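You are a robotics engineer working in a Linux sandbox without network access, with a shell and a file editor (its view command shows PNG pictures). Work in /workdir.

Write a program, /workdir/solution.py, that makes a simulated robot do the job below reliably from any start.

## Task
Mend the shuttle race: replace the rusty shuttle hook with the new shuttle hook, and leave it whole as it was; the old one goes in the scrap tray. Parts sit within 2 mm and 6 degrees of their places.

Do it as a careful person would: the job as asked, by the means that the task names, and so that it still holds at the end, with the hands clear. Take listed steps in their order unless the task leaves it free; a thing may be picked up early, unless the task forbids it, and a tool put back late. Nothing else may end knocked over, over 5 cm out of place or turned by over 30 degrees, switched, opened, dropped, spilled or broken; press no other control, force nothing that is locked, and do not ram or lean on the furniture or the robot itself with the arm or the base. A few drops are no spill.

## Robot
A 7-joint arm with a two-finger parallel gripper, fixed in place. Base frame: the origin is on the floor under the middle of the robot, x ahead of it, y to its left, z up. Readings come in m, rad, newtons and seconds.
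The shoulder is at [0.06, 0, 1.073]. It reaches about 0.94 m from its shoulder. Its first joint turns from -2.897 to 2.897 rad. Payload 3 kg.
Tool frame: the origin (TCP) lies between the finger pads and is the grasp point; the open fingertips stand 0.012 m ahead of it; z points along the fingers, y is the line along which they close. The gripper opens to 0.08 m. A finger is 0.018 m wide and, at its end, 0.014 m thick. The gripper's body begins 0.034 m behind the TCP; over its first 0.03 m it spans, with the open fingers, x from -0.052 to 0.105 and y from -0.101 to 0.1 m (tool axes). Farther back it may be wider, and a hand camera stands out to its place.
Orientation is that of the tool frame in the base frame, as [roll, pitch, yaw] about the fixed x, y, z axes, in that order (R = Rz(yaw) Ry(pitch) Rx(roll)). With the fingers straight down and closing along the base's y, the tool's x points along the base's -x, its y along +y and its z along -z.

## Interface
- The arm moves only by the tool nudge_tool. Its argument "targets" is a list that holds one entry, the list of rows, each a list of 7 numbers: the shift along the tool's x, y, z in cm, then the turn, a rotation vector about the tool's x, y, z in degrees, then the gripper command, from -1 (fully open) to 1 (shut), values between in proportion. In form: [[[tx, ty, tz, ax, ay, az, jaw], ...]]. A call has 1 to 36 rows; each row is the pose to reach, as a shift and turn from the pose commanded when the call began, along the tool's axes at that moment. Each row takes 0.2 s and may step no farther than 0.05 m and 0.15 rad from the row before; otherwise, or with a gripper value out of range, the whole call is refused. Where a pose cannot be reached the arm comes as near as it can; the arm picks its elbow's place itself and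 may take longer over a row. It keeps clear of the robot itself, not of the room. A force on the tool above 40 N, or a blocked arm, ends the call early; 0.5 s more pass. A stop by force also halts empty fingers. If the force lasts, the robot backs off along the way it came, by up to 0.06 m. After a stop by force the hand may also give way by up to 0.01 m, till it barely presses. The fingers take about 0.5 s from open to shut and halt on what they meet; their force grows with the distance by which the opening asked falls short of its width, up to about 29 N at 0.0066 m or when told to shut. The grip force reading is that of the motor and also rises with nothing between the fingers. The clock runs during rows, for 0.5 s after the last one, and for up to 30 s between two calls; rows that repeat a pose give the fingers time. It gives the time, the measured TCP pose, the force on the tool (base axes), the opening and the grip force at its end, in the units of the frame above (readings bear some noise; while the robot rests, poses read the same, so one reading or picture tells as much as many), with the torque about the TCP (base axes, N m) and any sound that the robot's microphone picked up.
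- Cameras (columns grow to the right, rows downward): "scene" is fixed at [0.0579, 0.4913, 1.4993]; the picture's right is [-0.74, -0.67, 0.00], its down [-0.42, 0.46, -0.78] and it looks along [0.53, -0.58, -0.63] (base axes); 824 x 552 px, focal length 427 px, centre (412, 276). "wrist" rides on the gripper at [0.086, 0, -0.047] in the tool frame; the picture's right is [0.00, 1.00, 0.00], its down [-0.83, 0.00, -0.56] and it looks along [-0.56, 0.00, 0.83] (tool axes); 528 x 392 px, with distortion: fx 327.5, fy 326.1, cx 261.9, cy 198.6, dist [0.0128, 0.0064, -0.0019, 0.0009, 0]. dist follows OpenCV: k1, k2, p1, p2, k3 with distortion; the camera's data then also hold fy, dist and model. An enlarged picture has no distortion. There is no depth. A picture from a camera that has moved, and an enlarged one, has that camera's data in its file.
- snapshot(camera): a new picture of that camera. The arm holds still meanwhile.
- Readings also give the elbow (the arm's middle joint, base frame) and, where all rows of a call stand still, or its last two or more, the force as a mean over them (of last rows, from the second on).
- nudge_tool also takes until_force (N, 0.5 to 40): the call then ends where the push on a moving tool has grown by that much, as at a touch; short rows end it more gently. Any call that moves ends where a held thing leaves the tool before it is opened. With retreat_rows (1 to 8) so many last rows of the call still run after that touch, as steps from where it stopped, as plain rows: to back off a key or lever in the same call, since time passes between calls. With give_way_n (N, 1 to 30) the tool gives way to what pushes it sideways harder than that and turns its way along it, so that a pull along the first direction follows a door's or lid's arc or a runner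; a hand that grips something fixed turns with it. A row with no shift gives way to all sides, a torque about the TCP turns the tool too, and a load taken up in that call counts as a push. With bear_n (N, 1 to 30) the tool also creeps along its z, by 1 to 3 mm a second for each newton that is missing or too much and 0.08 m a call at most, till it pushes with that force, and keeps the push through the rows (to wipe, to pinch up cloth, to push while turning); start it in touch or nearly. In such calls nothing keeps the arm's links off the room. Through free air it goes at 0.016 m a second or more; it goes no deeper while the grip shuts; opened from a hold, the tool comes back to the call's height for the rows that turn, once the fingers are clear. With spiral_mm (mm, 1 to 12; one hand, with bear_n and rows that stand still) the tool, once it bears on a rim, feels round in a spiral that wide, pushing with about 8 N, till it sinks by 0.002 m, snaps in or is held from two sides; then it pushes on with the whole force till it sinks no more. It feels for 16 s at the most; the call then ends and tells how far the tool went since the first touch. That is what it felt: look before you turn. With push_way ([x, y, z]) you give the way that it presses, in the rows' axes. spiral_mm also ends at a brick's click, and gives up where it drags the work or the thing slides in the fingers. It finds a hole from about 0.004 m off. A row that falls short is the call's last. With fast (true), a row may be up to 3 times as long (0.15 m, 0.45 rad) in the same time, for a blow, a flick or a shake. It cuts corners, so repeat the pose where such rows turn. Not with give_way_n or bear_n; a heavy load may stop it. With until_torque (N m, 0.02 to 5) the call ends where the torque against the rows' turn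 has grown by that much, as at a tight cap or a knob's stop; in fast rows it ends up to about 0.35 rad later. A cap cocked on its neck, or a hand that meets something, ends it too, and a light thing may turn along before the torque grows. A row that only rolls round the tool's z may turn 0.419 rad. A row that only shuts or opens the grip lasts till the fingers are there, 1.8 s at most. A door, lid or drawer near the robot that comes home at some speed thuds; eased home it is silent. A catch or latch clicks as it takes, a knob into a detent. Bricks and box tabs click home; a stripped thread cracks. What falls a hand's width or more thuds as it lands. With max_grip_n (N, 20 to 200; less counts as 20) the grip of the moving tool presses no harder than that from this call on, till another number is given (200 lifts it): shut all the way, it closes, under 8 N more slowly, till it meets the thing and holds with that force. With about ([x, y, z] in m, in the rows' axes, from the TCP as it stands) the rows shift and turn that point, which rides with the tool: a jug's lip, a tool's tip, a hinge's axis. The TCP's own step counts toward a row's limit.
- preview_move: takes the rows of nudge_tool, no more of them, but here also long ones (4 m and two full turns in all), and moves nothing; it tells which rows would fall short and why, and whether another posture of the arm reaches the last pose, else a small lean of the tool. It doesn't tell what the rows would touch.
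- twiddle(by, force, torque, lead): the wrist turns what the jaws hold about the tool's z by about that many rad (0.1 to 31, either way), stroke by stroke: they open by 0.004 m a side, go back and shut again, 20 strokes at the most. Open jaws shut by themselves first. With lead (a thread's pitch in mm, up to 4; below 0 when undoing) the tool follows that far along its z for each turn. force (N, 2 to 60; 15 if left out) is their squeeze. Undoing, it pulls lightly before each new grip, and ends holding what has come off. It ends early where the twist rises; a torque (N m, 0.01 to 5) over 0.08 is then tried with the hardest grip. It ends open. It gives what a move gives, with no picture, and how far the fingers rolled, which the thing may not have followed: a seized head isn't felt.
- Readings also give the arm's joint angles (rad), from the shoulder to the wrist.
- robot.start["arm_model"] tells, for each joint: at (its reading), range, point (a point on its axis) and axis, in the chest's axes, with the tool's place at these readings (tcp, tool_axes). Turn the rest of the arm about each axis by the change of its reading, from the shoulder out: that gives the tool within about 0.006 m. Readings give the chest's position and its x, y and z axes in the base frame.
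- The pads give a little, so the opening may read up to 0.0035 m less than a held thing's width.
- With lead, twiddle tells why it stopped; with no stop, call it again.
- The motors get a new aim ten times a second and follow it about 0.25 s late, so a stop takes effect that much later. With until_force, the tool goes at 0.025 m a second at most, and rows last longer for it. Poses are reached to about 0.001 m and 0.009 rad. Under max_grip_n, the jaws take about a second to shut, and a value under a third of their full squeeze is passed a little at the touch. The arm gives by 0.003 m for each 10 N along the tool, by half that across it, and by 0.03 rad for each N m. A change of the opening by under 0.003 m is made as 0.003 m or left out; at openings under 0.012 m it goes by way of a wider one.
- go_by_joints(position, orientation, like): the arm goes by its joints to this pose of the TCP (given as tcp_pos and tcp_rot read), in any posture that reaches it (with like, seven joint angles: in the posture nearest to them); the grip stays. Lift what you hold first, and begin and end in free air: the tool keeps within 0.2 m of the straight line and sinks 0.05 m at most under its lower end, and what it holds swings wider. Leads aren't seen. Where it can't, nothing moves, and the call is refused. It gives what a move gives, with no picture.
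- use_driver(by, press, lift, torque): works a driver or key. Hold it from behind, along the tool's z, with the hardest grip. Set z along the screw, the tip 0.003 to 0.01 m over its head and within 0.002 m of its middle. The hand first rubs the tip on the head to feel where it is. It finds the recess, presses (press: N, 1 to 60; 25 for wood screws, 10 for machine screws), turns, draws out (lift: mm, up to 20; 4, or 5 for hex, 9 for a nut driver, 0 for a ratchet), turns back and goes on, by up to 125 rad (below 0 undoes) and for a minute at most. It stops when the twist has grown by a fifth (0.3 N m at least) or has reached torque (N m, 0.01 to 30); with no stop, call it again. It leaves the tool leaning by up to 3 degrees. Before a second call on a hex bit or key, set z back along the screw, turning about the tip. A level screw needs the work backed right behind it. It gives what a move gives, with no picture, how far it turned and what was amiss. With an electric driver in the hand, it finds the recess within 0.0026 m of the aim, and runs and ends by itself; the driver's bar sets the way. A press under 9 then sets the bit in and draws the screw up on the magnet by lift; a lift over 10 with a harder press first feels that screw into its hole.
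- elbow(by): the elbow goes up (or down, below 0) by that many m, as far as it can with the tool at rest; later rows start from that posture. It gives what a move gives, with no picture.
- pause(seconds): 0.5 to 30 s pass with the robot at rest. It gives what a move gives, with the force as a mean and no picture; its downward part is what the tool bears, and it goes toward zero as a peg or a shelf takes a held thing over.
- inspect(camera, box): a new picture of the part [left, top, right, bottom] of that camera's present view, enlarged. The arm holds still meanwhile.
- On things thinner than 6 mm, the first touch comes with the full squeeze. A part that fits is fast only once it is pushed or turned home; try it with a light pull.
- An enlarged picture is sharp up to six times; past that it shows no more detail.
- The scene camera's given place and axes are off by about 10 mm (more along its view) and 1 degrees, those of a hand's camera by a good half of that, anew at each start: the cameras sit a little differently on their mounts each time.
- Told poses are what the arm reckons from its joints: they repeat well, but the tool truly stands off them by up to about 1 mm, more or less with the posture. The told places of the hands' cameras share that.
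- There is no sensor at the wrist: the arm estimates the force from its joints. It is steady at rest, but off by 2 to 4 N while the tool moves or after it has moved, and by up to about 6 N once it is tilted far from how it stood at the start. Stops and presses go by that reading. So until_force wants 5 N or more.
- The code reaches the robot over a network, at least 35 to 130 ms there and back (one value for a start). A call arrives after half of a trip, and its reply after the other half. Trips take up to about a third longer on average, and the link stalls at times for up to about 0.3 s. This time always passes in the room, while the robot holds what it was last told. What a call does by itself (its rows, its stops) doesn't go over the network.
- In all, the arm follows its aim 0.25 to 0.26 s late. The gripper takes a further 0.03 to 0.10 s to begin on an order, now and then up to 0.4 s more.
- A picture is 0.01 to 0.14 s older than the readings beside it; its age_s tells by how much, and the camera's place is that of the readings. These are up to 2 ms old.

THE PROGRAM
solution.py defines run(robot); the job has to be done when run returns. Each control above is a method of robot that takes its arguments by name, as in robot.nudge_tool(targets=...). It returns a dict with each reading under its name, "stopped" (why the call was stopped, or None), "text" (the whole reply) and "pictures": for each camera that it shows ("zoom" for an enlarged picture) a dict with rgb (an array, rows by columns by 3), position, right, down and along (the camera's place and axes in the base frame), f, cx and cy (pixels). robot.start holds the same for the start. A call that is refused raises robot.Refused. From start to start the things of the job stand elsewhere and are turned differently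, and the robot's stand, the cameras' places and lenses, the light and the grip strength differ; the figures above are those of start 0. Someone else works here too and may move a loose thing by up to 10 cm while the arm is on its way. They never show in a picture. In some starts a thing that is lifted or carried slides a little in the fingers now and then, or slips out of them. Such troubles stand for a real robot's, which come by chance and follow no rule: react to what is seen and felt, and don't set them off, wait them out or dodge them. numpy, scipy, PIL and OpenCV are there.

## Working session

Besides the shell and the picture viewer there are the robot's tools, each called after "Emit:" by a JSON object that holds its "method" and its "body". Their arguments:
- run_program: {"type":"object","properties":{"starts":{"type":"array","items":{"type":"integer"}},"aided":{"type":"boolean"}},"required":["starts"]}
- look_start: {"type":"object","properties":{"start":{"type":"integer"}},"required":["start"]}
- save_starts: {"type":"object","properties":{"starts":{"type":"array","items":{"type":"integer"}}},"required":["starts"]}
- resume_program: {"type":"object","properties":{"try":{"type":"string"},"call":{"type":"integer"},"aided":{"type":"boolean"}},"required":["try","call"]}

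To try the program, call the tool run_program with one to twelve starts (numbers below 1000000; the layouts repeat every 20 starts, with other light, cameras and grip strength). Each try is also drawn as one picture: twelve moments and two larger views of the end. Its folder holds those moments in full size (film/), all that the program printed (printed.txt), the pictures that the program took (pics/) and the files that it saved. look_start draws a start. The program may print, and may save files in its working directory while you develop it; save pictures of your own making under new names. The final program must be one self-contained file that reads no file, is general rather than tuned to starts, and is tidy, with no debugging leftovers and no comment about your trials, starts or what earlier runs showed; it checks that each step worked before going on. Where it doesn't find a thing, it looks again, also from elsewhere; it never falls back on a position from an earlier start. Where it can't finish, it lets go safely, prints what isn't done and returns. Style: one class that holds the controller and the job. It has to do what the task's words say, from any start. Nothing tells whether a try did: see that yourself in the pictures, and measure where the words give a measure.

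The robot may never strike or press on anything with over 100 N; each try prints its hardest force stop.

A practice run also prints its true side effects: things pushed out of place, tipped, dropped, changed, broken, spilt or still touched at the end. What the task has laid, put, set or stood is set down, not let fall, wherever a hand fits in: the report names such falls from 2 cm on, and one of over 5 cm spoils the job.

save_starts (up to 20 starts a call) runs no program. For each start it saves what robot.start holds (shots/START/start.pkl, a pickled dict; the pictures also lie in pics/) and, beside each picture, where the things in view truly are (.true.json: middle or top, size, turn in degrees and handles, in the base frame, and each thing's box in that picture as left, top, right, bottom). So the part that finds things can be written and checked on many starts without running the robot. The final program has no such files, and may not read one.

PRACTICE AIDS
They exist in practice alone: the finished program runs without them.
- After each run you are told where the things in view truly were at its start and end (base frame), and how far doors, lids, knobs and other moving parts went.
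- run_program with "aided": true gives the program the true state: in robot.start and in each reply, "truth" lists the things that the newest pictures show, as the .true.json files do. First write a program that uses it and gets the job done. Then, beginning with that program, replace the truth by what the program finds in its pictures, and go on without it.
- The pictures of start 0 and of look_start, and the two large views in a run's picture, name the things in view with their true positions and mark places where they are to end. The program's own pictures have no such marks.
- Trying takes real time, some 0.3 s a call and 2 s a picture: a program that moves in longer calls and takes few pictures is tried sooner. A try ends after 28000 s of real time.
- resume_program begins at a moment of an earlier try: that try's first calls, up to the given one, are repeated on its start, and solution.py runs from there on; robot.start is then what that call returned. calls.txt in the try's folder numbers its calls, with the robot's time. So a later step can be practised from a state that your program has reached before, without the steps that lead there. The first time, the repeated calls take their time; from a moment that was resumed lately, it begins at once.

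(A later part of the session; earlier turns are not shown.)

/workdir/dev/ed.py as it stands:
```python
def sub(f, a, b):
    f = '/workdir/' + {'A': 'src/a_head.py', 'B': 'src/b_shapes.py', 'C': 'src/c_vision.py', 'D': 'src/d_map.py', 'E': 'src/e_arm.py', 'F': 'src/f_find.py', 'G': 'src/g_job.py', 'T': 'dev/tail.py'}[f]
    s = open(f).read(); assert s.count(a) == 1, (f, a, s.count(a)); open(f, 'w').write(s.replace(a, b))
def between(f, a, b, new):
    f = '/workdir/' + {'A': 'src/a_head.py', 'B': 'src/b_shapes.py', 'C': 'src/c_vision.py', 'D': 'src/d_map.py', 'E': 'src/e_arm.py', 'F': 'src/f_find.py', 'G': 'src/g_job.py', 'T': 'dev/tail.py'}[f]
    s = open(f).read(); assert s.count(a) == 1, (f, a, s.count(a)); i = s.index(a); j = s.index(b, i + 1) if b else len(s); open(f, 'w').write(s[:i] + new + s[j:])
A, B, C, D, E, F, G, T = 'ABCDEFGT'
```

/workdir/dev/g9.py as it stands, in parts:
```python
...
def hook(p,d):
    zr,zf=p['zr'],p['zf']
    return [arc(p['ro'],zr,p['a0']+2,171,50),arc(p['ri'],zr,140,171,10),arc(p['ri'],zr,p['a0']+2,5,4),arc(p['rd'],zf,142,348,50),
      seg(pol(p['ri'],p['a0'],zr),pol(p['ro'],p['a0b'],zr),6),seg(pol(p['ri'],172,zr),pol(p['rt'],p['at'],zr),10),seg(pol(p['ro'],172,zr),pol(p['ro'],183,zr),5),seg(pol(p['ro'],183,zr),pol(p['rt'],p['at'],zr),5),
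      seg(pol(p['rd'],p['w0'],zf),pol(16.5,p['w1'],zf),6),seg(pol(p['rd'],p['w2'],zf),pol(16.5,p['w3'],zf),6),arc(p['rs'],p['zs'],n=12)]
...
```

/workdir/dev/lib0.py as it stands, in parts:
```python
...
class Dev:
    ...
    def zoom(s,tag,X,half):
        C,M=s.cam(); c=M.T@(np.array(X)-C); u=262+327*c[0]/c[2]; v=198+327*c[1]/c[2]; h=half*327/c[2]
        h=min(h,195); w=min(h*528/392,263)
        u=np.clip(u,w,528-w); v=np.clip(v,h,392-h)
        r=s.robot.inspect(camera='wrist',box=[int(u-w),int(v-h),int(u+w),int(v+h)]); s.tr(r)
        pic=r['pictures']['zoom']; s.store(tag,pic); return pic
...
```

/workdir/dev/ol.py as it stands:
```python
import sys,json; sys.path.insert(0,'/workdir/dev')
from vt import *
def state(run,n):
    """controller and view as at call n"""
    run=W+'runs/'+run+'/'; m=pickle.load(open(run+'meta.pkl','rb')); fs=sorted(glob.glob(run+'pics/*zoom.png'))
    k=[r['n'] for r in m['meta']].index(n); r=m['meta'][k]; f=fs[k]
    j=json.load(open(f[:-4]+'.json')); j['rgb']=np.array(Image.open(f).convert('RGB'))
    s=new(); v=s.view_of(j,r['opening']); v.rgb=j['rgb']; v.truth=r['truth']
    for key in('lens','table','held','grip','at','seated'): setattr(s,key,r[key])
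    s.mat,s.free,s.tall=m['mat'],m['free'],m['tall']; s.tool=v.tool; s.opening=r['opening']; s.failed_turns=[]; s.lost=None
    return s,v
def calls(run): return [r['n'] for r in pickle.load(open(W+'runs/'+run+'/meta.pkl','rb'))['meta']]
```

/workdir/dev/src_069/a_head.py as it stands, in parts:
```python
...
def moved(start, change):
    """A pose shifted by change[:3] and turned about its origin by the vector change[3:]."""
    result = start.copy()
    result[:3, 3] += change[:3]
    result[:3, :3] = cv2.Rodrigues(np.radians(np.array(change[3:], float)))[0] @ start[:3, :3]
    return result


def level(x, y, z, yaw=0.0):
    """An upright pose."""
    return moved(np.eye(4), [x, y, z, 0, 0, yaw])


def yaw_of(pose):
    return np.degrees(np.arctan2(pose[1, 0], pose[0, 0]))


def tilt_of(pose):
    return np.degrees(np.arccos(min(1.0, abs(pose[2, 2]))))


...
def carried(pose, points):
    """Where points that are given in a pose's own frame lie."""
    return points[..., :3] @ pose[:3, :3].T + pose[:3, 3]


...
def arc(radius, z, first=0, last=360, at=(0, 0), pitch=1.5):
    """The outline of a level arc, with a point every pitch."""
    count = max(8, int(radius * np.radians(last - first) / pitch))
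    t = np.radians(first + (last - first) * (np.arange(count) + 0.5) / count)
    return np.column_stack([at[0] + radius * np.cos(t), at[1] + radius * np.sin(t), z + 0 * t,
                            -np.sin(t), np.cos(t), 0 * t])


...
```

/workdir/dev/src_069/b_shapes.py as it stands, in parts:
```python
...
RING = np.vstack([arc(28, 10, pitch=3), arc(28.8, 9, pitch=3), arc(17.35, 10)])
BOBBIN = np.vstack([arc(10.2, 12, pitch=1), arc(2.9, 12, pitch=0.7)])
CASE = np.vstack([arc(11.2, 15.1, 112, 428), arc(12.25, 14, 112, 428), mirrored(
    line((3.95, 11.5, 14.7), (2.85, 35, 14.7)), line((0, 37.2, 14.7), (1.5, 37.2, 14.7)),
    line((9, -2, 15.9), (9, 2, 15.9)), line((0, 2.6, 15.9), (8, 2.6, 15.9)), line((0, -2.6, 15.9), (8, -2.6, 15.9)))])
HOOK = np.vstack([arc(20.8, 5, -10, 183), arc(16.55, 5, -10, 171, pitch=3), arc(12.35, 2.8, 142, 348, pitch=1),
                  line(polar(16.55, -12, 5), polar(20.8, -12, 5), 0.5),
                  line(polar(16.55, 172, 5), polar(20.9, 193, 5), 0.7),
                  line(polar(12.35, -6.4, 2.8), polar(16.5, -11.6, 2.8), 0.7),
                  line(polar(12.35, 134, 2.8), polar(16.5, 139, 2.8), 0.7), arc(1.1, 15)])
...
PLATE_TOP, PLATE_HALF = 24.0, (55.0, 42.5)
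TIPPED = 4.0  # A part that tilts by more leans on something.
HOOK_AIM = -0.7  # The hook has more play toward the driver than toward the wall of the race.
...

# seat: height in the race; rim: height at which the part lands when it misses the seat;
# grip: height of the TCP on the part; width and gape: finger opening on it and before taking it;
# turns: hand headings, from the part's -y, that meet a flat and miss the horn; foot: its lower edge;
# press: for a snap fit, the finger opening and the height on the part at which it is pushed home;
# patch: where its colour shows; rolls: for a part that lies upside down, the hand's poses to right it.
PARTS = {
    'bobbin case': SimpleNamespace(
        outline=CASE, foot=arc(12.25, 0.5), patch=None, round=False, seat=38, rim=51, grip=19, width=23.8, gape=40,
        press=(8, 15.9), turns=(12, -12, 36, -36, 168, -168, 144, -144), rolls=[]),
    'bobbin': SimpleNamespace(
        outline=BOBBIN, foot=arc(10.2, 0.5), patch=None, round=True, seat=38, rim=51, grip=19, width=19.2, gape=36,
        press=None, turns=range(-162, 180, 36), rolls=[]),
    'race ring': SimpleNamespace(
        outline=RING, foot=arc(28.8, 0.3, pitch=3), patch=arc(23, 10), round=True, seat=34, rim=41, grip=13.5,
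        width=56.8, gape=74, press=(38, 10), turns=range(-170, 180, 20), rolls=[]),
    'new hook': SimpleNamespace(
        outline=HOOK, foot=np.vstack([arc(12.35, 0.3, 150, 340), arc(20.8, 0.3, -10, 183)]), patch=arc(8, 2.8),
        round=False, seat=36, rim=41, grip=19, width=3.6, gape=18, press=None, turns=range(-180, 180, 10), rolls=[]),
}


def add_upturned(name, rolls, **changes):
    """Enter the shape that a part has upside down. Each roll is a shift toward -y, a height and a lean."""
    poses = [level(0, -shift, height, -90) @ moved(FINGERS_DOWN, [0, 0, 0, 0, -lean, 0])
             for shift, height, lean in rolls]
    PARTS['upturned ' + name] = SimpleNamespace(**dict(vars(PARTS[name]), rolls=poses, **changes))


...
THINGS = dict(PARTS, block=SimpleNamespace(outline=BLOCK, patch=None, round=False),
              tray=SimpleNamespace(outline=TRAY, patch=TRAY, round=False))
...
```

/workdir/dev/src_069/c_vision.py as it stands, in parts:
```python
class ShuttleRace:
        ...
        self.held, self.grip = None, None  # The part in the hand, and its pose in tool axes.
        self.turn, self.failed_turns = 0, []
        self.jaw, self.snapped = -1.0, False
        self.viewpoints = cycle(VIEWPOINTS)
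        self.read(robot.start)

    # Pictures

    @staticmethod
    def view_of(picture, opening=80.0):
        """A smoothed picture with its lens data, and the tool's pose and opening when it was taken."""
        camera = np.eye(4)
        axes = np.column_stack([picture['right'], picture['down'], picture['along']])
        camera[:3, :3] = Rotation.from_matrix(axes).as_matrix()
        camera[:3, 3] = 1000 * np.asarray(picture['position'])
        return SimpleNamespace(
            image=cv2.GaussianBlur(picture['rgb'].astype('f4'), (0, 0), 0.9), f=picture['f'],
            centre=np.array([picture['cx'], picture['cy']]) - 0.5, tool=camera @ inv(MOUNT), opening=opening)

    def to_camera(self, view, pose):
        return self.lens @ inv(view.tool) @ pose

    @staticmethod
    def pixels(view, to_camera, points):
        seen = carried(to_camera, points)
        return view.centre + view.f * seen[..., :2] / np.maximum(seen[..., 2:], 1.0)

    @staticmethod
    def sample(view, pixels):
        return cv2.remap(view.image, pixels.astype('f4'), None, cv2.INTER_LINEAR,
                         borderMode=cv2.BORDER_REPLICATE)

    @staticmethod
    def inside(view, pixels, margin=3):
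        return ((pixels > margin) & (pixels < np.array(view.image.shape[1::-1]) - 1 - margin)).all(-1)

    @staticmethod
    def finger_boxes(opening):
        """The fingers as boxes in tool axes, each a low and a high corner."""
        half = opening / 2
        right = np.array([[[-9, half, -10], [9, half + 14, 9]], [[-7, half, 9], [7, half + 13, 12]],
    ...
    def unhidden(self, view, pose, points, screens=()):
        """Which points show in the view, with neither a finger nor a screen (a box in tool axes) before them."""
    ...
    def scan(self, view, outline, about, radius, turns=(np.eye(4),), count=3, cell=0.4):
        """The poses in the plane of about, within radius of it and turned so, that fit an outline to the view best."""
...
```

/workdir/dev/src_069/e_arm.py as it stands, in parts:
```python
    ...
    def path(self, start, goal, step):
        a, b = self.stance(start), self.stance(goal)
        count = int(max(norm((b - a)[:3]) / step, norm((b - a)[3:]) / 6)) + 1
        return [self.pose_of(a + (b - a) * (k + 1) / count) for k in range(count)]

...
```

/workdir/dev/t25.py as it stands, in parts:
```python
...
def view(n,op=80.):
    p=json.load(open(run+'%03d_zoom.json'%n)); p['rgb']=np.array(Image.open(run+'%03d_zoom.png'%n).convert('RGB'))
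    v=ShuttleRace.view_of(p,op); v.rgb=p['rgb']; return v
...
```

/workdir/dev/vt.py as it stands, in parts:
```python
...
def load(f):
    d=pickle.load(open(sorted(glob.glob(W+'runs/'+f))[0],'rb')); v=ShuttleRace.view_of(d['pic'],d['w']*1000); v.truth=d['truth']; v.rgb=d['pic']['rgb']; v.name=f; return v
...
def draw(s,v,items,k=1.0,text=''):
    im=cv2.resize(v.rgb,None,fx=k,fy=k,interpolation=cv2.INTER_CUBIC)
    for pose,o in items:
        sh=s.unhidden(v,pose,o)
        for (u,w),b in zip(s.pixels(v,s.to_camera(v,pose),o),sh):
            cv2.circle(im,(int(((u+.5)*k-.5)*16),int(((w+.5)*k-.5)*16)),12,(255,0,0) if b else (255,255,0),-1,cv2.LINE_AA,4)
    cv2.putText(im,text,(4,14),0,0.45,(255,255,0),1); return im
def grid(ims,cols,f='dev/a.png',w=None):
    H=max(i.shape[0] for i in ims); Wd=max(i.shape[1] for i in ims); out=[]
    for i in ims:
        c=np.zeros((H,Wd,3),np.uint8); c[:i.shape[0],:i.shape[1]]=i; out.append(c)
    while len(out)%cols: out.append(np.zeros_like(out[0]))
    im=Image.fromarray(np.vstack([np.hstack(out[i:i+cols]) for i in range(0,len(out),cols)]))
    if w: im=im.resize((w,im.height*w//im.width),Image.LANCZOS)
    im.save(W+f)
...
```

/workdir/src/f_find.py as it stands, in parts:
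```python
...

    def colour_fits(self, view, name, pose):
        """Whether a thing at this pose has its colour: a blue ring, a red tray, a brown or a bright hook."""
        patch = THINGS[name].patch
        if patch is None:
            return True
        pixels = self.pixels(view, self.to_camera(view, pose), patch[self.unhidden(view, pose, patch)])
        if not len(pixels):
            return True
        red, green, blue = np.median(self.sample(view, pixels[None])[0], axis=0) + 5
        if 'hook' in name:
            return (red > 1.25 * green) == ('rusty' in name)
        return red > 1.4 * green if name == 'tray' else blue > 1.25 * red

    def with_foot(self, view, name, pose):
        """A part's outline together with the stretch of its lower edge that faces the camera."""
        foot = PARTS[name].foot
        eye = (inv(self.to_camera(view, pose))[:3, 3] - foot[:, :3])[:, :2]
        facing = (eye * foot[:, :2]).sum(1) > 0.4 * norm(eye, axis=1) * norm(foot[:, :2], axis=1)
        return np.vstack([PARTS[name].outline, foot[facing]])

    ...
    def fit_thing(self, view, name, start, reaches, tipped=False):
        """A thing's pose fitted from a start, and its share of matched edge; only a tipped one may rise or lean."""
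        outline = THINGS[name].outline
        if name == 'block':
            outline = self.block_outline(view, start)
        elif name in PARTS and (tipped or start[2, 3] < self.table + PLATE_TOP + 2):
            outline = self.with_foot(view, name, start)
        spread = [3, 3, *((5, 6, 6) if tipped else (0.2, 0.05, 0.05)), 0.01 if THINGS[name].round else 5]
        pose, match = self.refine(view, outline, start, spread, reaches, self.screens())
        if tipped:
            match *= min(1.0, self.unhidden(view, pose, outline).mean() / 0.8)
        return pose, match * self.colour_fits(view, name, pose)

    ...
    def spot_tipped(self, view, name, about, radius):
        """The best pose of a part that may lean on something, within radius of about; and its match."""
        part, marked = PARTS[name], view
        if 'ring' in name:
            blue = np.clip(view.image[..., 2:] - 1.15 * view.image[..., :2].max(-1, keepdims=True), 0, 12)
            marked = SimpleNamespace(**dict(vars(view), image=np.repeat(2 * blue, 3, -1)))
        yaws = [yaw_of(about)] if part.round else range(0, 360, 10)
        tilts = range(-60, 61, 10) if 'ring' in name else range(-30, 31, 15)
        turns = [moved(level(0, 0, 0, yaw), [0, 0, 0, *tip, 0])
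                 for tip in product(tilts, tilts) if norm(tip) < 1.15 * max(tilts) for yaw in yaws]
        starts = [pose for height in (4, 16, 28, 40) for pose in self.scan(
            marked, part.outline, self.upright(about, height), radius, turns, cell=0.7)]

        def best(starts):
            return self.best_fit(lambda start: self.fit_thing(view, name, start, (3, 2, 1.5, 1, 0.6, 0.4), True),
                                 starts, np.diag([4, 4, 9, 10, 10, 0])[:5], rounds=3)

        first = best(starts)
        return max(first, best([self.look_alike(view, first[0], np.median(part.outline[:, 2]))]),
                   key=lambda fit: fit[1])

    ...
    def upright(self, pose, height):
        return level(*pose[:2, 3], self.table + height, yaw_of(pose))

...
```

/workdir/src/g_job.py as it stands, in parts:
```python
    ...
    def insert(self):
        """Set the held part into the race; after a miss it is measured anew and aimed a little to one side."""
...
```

View /workdir/dev/a.png

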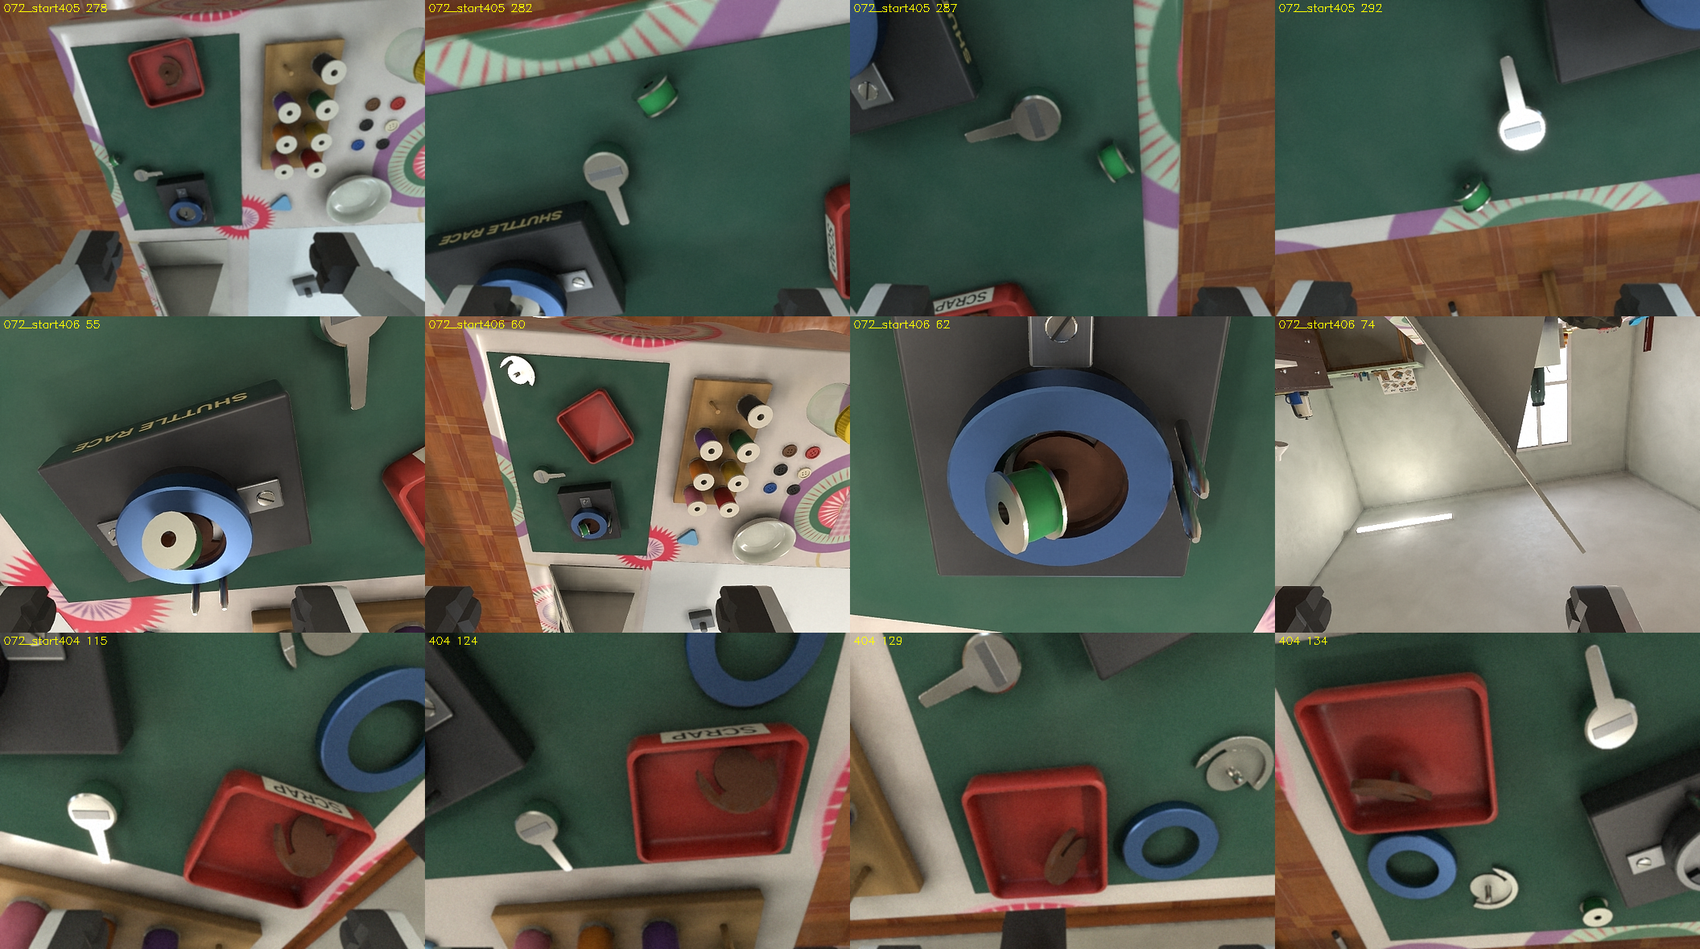

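```bash
cd /workdir; grep -E "^ ?(6[3-9]|7[0-9]) " runs/072_start406/log.txt | cut -c1-180 | grep -v -E "spot .* (block|tray)|bobbin (240|40|55)"
```

```text
 63  84.2    nudge 5 [  0.    -0.04 -45.    -0.    -0.     0.    -1.  ]  -> [ 16.6 763.5 937.3] F [1.7, 0.2, -0.4] w 79.9  
 64  86.2    nudge 6 [  56.57   67.67 -152.3    -0.09    0.06    7.3    -1.  ]  -> [ -39.5  695.  1089.9] F [0.8, 0.7, 0.4] w 79.9  
 65  86.2   look [-39.2 694.9 1090.0 y-86.8 t0.2]
 66  88.8    nudge 7 [ 150.32 -129.82    0.43    0.2    -0.12    0.01   -1.  ]  -> [  98.5  552.9 1089.4] F [0.4, 1.1, 0.5] w 79.9  
 67  88.8   look [98.9 552.5 1089.7 y-86.7 t0.2]
 67  88.8  spot 65 bobbin 10 [14.5 768.7 815.5 y100.3 t0.0] m 0.60 rel [0.4 -9.2 38.0 y0.1 t0.0] TRUE [14.0 769.0 815.0 y100.0 t57]
 67  88.8  spot 65 bobbin 15 [12.3 762.5 828.5 y100.3 t0.0] m 0.55 rel [-5.3 -5.8 51.0 y0.1 t0.0] TRUE [14.0 769.0 815.0 y100.0 t57]
 68  94.2    nudge 15 [-219.5    76.51  192.32   -0.06    0.18   89.62   -1.  ]  -> [ 10.3 767.8 896.1] F [0.1, 0.2, 0.2] w 79.9  
 69  94.2   look [10.6 767.8 896.1 y-176.5 t0.0]
 69  94.2  tipped 69 bobbin 70 [56.6 709.0 802.1 y-159.4 t1.2] m 0.66 TRUE [14.0 769.0 815.0 y100.0 t57]
 69  94.2  spot 67 bobbin 10 [9.3 777.0 815.5 y100.3 t0.0] m 0.66 rel [9.6 -5.5 38.0 y0.1 t0.0] TRUE [14.0 769.0 815.0 y100.0 t57]
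 69  94.2  spot 67 bobbin 15 [12.6 763.5 828.5 y100.3 t0.0] m 0.68 rel [-4.3 -6.3 51.0 y0.1 t0.0] TRUE [14.0 769.0 815.0 y100.0 t57]
 70  99.0    nudge 16 [  0.43  -0.28  -1.35  -0.01   0.01 -90.17  -1.  ]  -> [ 10.6 767.8 898.4] F [0.1, 2.2, -0.5] w 79.9  
 71  99.0   look [10.9 767.2 898.5 y-86.4 t0.2]
 71  99.0  tipped 71 bobbin 70 [39.1 836.1 849.3 y146.7 t34.1] m 0.99 TRUE [14.0 769.0 815.0 y100.0 t57]
 72 101.4    nudge 3 [ -0.14  -0.24 -64.72  -0.     0.    -0.    -1.  ]  -> [ 10.6 767.5 963.1] F [0.3, 1.2, -0.3] w 79.9  
 73 106.3    nudge 14 [-54.84 -31.29 -10.91  -6.94 -78.35   3.17  -1.  ]  -> [ 40.1 826.  977.5] F [-0.2, -1.1, 0.5] w 79.9  
 74 106.3   look [40.1 825.5 976.1 y-112.2 t77.4]
 74 106.3  spot 74 bobbin 20 [39.1 836.1 849.3 y146.7 t34.1] m 0.00  
 74 106.3  tipped 74 bobbin 20 [67.6 848.4 783.5 y-61.8 t33.5] m 0.00 
 74 106.3 PRINT Setback: the bobbin is not where it was.
 74 106.3 RECOVER bobbin
 75 108.2    nudge 5 [-43.57   5.43  -9.85   0.     0.    -0.    -1.  ]  -> [  37.9  823.6 1018.9] F [0.1, -0.5, -1.0] w 79.9  
 76 111.6    nudge 14 [ -23.83   41.14 -216.82    7.25   78.31   -2.72   -1.  ]  -> [  25.1  612.7 1090.4] F [-0.4, 0.2, 0.9] w 79.9  
 77 111.6   look [25.0 612.4 1090.6 y-86.6 t0.2]
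 78 113.2    nudge 2 [ 39.39 -30.31   0.95   0.14   0.11   0.2   -1.  ]  -> [  56.7  575.8 1089. ] F [0.7, 0.8, -0.4] w 79.9  
 79 113.2   look [58.0 575.4 1089.2 y-87.2 t0.1]
 79 113.2  spot 77 bobbin 10 [3.3 768.7 815.5 y146.7 t0.0] m 0.60 rel [2.5 2.4 38.0 y46.6 t0.0] TRUE [14.0 769.0 815.0 y100.0 t57]
 79 113.2  spot 77 bobbin 15 [14.5 751.2 828.5 y146.7 t0.0] m 0.54 rel [-16.7 -5.5 51.0 y46.6 t0.0] TRUE [14.0 769.0 815.0 y100.0 t57]
```

```bash
cd /workdir; cat > dev/u6.py <<'E'
from ol import *
P=np.vstack([arc(9.5,z) for z in (4,8)])
rows=[]
for run in sorted(glob.glob(W+'runs/0[4-7]*/meta.pkl')):
    name=run.split('/')[-2]
    try: m=pickle.load(open(run,'rb'))
    except Exception: continue
    if len(glob.glob(run[:-8]+'pics/*zoom.png'))!=len(m['meta']): continue
    for r in m['meta']:
        fits=[f for f in r['fits'] if f[0]=='bobbin' and f[2]>0.55]
        if not fits or r['held']: continue
        if name[:3] not in('069','072') and r['fits'][0][0]=='bobbin' and len(fits)<2 and np.random.rand()<0.8: continue
        s,v=state(name,r['n'])
        t=r['truth'].get('green bobbin')
        for _,p,mm in fits:
            px=s.pixels(v,s.to_camera(v,p),P); c=s.sample(v,px[None])[0]+5
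            ratio=c[:,1]/np.maximum(c[:,0],c[:,2])
            d=norm(s.to_camera(v,p)[:3,3]); eye=inv(s.to_camera(v,p))[:3,3]; ang=np.degrees(np.arccos(eye[2]/norm(eye)))
            err=norm(np.array(t['centre'][:2])*1000-(p@level(0,0,6))[:2,3]) if t else -1
            rows.append((name,r['n'],mm,d,ang,err,np.percentile(ratio,90),np.percentile(ratio,80)))
pickle.dump(rows,open('rows.pkl','wb'))
a=np.array([r[2:] for r in rows])
for tag,sel in (('near unaided',(a[:,1]<220)&(a[:,3]<0)&(a[:,0]>0.72)),('near true',(a[:,1]<220)&(a[:,3]>=0)&(a[:,3]<6)),('far true',(a[:,1]>220)&(a[:,3]>=0)&(a[:,3]<6)),('false',(a[:,3]>15))):
    b=a[sel]; print(tag,len(b)); 
    if len(b): print('  p90',np.percentile(b[:,4],[0,5,25,50,75,95,100]),' match',np.percentile(b[:,0],[0,5,25,50,75,95,100]))
b=a[(a[:,1]>220)&(a[:,3]>=0)&(a[:,3]<6)]; print(b[np.argsort(b[:,2])][::max(1,len(b)//25)])
E
cd dev; time python3 u6.py
```

```text
near unaided 76
  p90 [0.45 1.28 1.67 1.73 1.77 1.82 1.87]  match [0.73 0.79 0.84 0.9  0.93 0.96 0.99]
near true 205
  p90 [1.   1.55 1.72 1.76 1.82 1.89 1.97]  match [0.66 0.81 0.88 0.92 0.95 0.97 0.98]
far true 26
  p90 [1.01 1.04 1.27 1.47 1.55 1.7  1.72]  match [0.56 0.57 0.62 0.66 0.82 0.93 0.94]
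false 172
  p90 [0.81 0.94 0.98 1.03 1.23 1.32 1.55]  match [0.55 0.56 0.57 0.6  0.65 0.99 0.99]
[[  0.68 361.11  21.9    0.88   1.1    1.06]
 [  0.89 395.65  22.05   1.94   1.11   1.06]
 [  0.77 382.39  23.76   2.54   1.25   1.19]
 [  0.84 342.57  26.     4.96   1.17   1.1 ]
 [  0.83 357.08  26.03   2.17   1.17   1.11]
 [  0.64 352.41  27.09   0.72   1.7    1.49]
 [  0.64 352.21  27.24   0.81   1.72   1.58]
 [  0.66 351.71  27.25   0.65   1.69   1.56]
 [  0.56 367.62  27.44   5.18   1.01   1.  ]
 [  0.64 352.13  27.53   1.54   1.02   1.01]
 [  0.6  355.8   28.04   0.62   1.55   1.09]
 [  0.6  355.48  28.1    0.67   1.51   1.15]
 [  0.59 355.75  28.33   0.39   1.53   1.14]
 [  0.65 364.87  30.87   0.43   1.46   1.11]
 [  0.64 364.28  31.17   0.39   1.46   1.13]
 [  0.94 454.63  36.11   2.22   1.48   1.35]
 [  0.62 392.38  37.04   0.89   1.43   1.11]
 [  0.86 422.17  37.53   0.83   1.55   1.36]
 [  0.93 469.71  41.77   2.67   1.37   1.26]
 [  0.6  406.51  42.2    5.31   1.49   1.24]
 [  0.56 453.79  43.92   2.3    1.61   1.12]
 [  0.92 447.62  44.47   4.63   1.34   1.26]
 [  0.62 440.54  44.75   2.36   1.58   1.15]
 [  0.68 427.13  45.23   5.75   1.44   1.26]
 [  0.68 427.25  45.29   5.79   1.57   1.22]
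 [  0.68 427.27  45.33   5.69   1.5    1.28]]
real	0m4.947s
user	0m4.724s
sys	0m0.129s
```

```bash
cd /workdir/dev; python3 - <<'E'
import pickle
rows=pickle.load(open('rows.pkl','rb'))
for r in rows:
    if r[3]<220 and r[6]<1.55 and (r[5]<6) and r[2]>0.65: print(r[0],r[1],*['%.2f'%x for x in r[2:]])
print()
for r in rows:
    if r[3]<260 and r[6]>1.33 and (r[5]>10): print(r[0],r[1],*['%.2f'%x for x in r[2:]])
E
```

```text
045_start205 153 0.93 106.33 51.80 1.86 1.49 1.34
046_start218 50 0.97 96.53 52.39 1.06 1.52 1.34
048_start222 48 0.96 116.70 50.58 0.10 1.40 1.27
056_start282 49 0.96 113.25 50.51 0.15 1.49 1.27
061_start5018 50 0.83 105.05 54.17 1.63 1.43 1.30
069_start5025 71 0.82 99.23 55.45 -1.00 1.53 1.44
069_start5026 49 0.87 102.19 51.84 -1.00 1.46 1.34
069_start5026 154 0.88 102.35 51.21 -1.00 1.52 1.42
069_start5029 48 0.94 101.68 55.81 -1.00 1.53 1.46
069_start5030 173 0.90 112.12 48.71 -1.00 1.43 1.15
069_start5031 49 0.96 118.61 49.89 -1.00 1.47 1.33
069_start5031 160 0.96 118.07 49.99 -1.00 1.37 1.28
072_start401 72 0.87 102.67 50.66 2.39 1.52 1.30
072_start402 402 0.97 114.33 50.33 0.49 1.49 1.37
072_start404 63 0.88 142.12 4.49 2.09 1.00 1.00
072_start405 48 0.91 120.60 47.86 2.21 1.44 1.33
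072_start405 469 0.65 171.18 23.60 -1.00 1.02 1.02
072_start405 471 0.86 120.64 84.35 -1.00 0.85 0.82
072_start405 494 0.70 179.15 27.41 -1.00 1.02 1.01
072_start405 496 0.68 170.48 37.50 -1.00 1.02 1.02
072_start405 496 0.73 176.73 86.06 -1.00 0.77 0.76
072_start405 513 0.75 201.72 3.41 -1.00 0.45 0.44
072_start405 515 0.67 186.33 22.57 -1.00 1.01 1.00
072_start405 518 0.66 179.03 18.06 -1.00 1.01 0.97
072_start405 539 0.99 135.13 84.91 -1.00 1.01 1.01
072_start407 83 0.66 162.20 34.92 1.39 1.52 1.38
```

```bash
cd /workdir; python3 - <<'E'
import sys; sys.path.insert(0,'dev')
from ed import *
between(F,"    def colour_fits(self, view, name, pose):","    def with_foot",'''    @staticmethod
    def tinted(colours, name):
        """How far colours show the tint of a part: the blue of the ring, or the green of the bobbin's thread."""
        channel, ratio = PARTS[name].tint
        return np.clip(colours[..., channel] - ratio * np.delete(colours, channel, -1).max(-1), 0, 12)

    def colour_fit(self, view, name, pose):
        """How well a thing at this pose has its colour: a blue ring, a red tray, a brown or a bright hook."""
        patch = THINGS[name].patch
        if patch is None:
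            return 1.0
        to_camera = self.to_camera(view, pose)
        pixels = self.pixels(view, to_camera, patch[self.unhidden(view, pose, patch)])
        if not len(pixels):
            return 1.0
        colours = self.sample(view, pixels[None])[0] + 5
        if name == 'bobbin':
            in_sight = name not in self.seated and to_camera[2, 3] < 260
            return 0.6 if in_sight and np.percentile(self.tinted(colours, name), 90) == 0 else 1.0
        red, green, blue = np.median(colours, axis=0)
        if 'hook' in name:
            return (red > 1.25 * green) == ('rusty' in name)
        return red > 1.4 * green if name == 'tray' else blue > 1.25 * red

''')
sub(F,'''            match *= min(1.0, self.unhidden(view, pose, outline).mean() / 0.8)
        return pose, match * self.colour_fits(view, name, pose)''','''            lowest = carried(pose, np.vstack([outline, PARTS[name].foot]))[:, 2].min() - self.table
            rests = -5 < lowest < HIGHEST_REST and pose[2, 2] > -0.15
            match *= rests * min(1.0, self.unhidden(view, pose, outline).mean() / 0.8)
        return pose, match * self.colour_fit(view, name, pose)''')
sub(F,'''        part, marked = PARTS[name], view
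        if 'ring' in name:
            blue = np.clip(view.image[..., 2:] - 1.15 * view.image[..., :2].max(-1, keepdims=True), 0, 12)
            marked = SimpleNamespace(**dict(vars(view), image=np.repeat(2 * blue, 3, -1)))
        yaws = [yaw_of(about)] if part.round else range(0, 360, 10)
        tilts = range(-60, 61, 10) if 'ring' in name else range(-30, 31, 15)
        turns = [moved(level(0, 0, 0, yaw), [0, 0, 0, *tip, 0])
                 for tip in product(tilts, tilts) if norm(tip) < 1.15 * max(tilts) for yaw in yaws]
        starts = [pose for height in (4, 16, 28, 40) for pose in self.scan(
            marked, part.outline, self.upright(about, height), radius, turns, cell=0.7)]
''','''        part, marked = PARTS[name], view
        if part.tint:
            marked = SimpleNamespace(**dict(vars(view), image=np.dstack([2 * self.tinted(view.image, name)] * 3)))
        yaws = [yaw_of(about)] if part.round else range(0, 360, 10)
        turns = [moved(level(0, 0, 0, yaw), [0, 0, 0, *tip, 0])
                 for tip in product(part.tilts, part.tilts) if norm(tip) < max(part.tilts) + 9 for yaw in yaws]
        starts = [pose for height in (4, 16, 28, 40) for pose in self.scan(
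            marked, THREAD if name == 'bobbin' else part.outline, self.upright(about, height), radius, turns, cell=0.7)]
''')
sub(B,"CASE = np.vstack(","THREAD = np.vstack([arc(9.7, 1.5, pitch=1), arc(9.7, 10.5, pitch=1)])\nCASE = np.vstack(")
sub(B,"TIPPED = 4.0","HIGHEST_REST = 56.0  # Nothing that a part can fall on stands higher.\nTIPPED = 4.0")
between(B,"# seat: height in the race","def add_upturned",'''# seat: height in the race; rim: height at which the part lands when it misses the seat;
# grip: height of the TCP on the part; width and gape: finger opening on it and before taking it;
# turns: hand headings, from the part's -y, that meet a flat and miss the horn; foot: its lower edge;
# press: for a snap fit, the finger opening and the height on the part at which it is pushed home;
# patch: where its colour shows; tint: its colour channel, and how far that outweighs the other two;
# tilts: how it may lean after a fall; rolls: for a part that lies upside down, the hand's poses to right it.
PARTS = {
    'bobbin case': SimpleNamespace(
        outline=CASE, foot=arc(12.25, 0.5), patch=None, tint=None, round=False, seat=38, rim=51,
        grip=19, width=23.8, gape=40, turns=(12, -12, 36, -36, 168, -168, 144, -144),
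        press=(8, 15.9), tilts=range(-30, 31, 15), rolls=[]),
    'bobbin': SimpleNamespace(
        outline=BOBBIN, foot=arc(10.2, 0.5), patch=np.vstack([arc(9.5, 4), arc(9.5, 8)]), tint=(1, 1.35), round=True,
        seat=38, rim=51, grip=19, width=19.2, gape=36, turns=range(-162, 180, 36),
        press=None, tilts=range(-90, 91, 15), rolls=[]),
    'race ring': SimpleNamespace(
        outline=RING, foot=arc(28.8, 0.3, pitch=3), patch=arc(23, 10), tint=(2, 1.15), round=True, seat=34, rim=41,
        grip=13.5, width=56.8, gape=74, turns=range(-170, 180, 20),
        press=(38, 10), tilts=range(-60, 61, 10), rolls=[]),
    'new hook': SimpleNamespace(
        outline=HOOK, foot=np.vstack([arc(12.35, 0.3, 150, 340), arc(20.8, 0.3, -10, 183)]), patch=arc(8, 2.8),
        tint=None, round=False, seat=36, rim=41, grip=19, width=3.6, gape=18, turns=range(-180, 180, 10),
        press=None, tilts=range(-30, 31, 15), rolls=[]),
}


''')
E
cat > dev/u7.py <<'E'
from ol import *
ims=[]
for run,ns,lost in (('072_start405',(282,287,292,295,297),(183,717)),('072_start406',(62,69,71),(10,767)),('072_start404',(63,),(173,784))):
    for n in ns:
        s,v=state(run,n); t0=time.time()
        p,m=s.spot_tipped(v,'bobbin',level(*lost,s.table),70); t=v.truth.get('green bobbin')
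        print(run,n,(p@level(0,0,6))[:3,3],p[:3,2],'%.0f m %.2f'%(tilt_of(p),m),t and (t['centre'],t['tilt']),'%.1fs'%(time.time()-t0))
        ims.append(draw(s,v,[(p,s.with_foot(v,'bobbin',p))],text='%s %d %.2f'%(run,n,m)))
grid(ims,3,w=1500)
E
cd dev; python3 u7.py
```

```text
072_start405 282 [205.87 699.96 778.55] [-0.84 -0.42  0.34] 70 m 0.58 ([0.212, 0.701, 0.787], 90) 2.1s
072_start405 287 [209.98 700.38 783.5 ] [ 0.91  0.38 -0.13] 83 m 0.80 ([0.212, 0.701, 0.787], 90) 2.0s
072_start405 292 [224.7  705.47 781.35] [-0.9  -0.44  0.03] 88 m 0.54 ([0.212, 0.701, 0.787], 90) 2.0s
072_start405 295 [205.62 695.61 780.35] [-0.83 -0.25  0.49] 60 m 0.54 ([0.212, 0.701, 0.787], 90) 2.1s
072_start405 297 [208.45 709.86 783.3 ] [-0.89 -0.45  0.01] 89 m 0.52 ([0.212, 0.701, 0.787], 90) 2.0s
072_start406 62 [  8.1  802.56 787.65] [0.92 0.32 0.23] 77 m 0.68 ([0.014, 0.769, 0.827], 57) 2.1s
072_start406 69 [ 33.81 766.72 786.06] [0.8  0.09 0.6 ] 53 m 0.51 ([0.014, 0.769, 0.827], 57) 2.0s
072_start406 71 [ 13.32 781.7  810.11] [0.93 0.23 0.29] 73 m 0.77 ([0.014, 0.769, 0.827], 57) 2.1s
072_start404 63 [123.54 724.18 796.51] [-0.66  0.36  0.65] 49 m 0.50 ([0.173, 0.784, 0.828], 37) 2.1s
```

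View /workdir/dev/a.png

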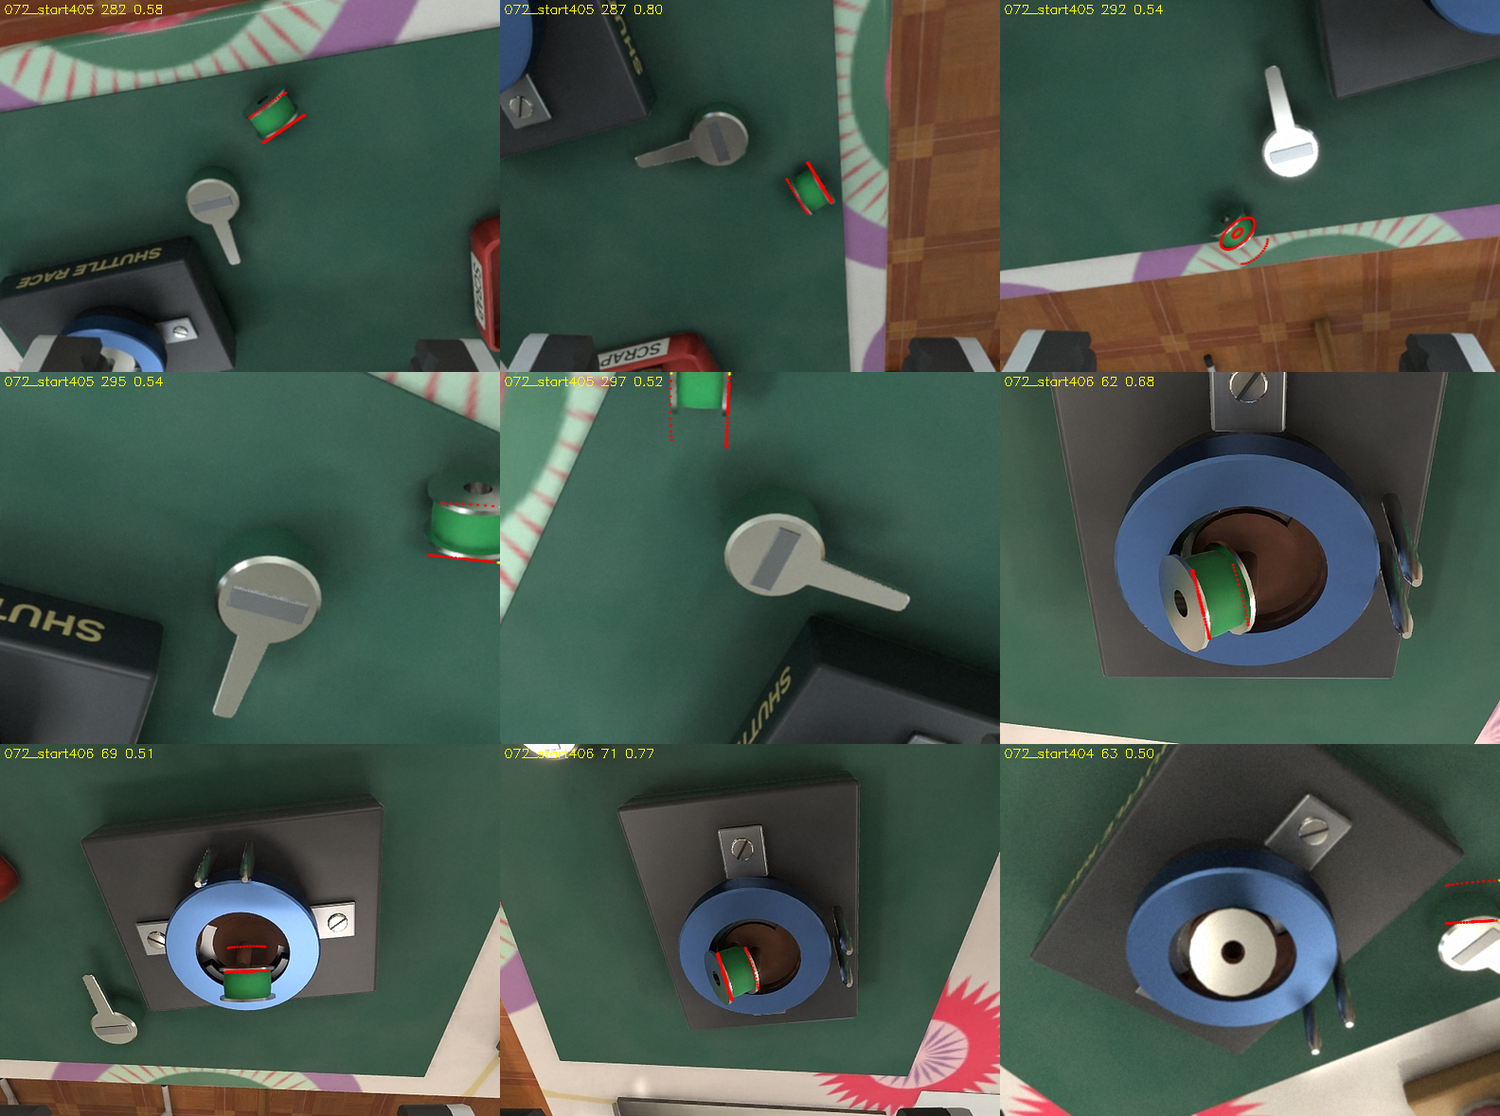

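```bash
cd /workdir; grep -l "slipped out" runs/*/printed.txt | while read f; do echo "$(dirname $f | cut -d/ -f2) $(grep -h 'slipped out' $f | sed 's/Setback: the //; s/ slipped out of the fingers.//' | tr '\n' ';') $(tail -2 $f | grep -c 'new hook is in')"; done; ls runs | grep -E "^0(3[5-9]|[4-6][0-9])" | sed 's/.*start//' | sort -un | wc -l
```

```text
034_start42 race ring; 1
034_start48 race ring; 1
039_start81 race ring; 0
045_start202 rusty hook; 1
045_start204 rusty hook; 1
045_start209 race ring; 1
045_start81 bobbin case; 1
046_start209 new hook;new hook; 1
048_start227 race ring; 1
056_start229 race ring; 1
056_start230 race ring; 1
057_start5002 rusty hook;race ring; 1
057_start5007 bobbin; 1
057_start5008 race ring; 1
060_start5012 bobbin case; 0
068_start5012 new hook;new hook; 0
93
```

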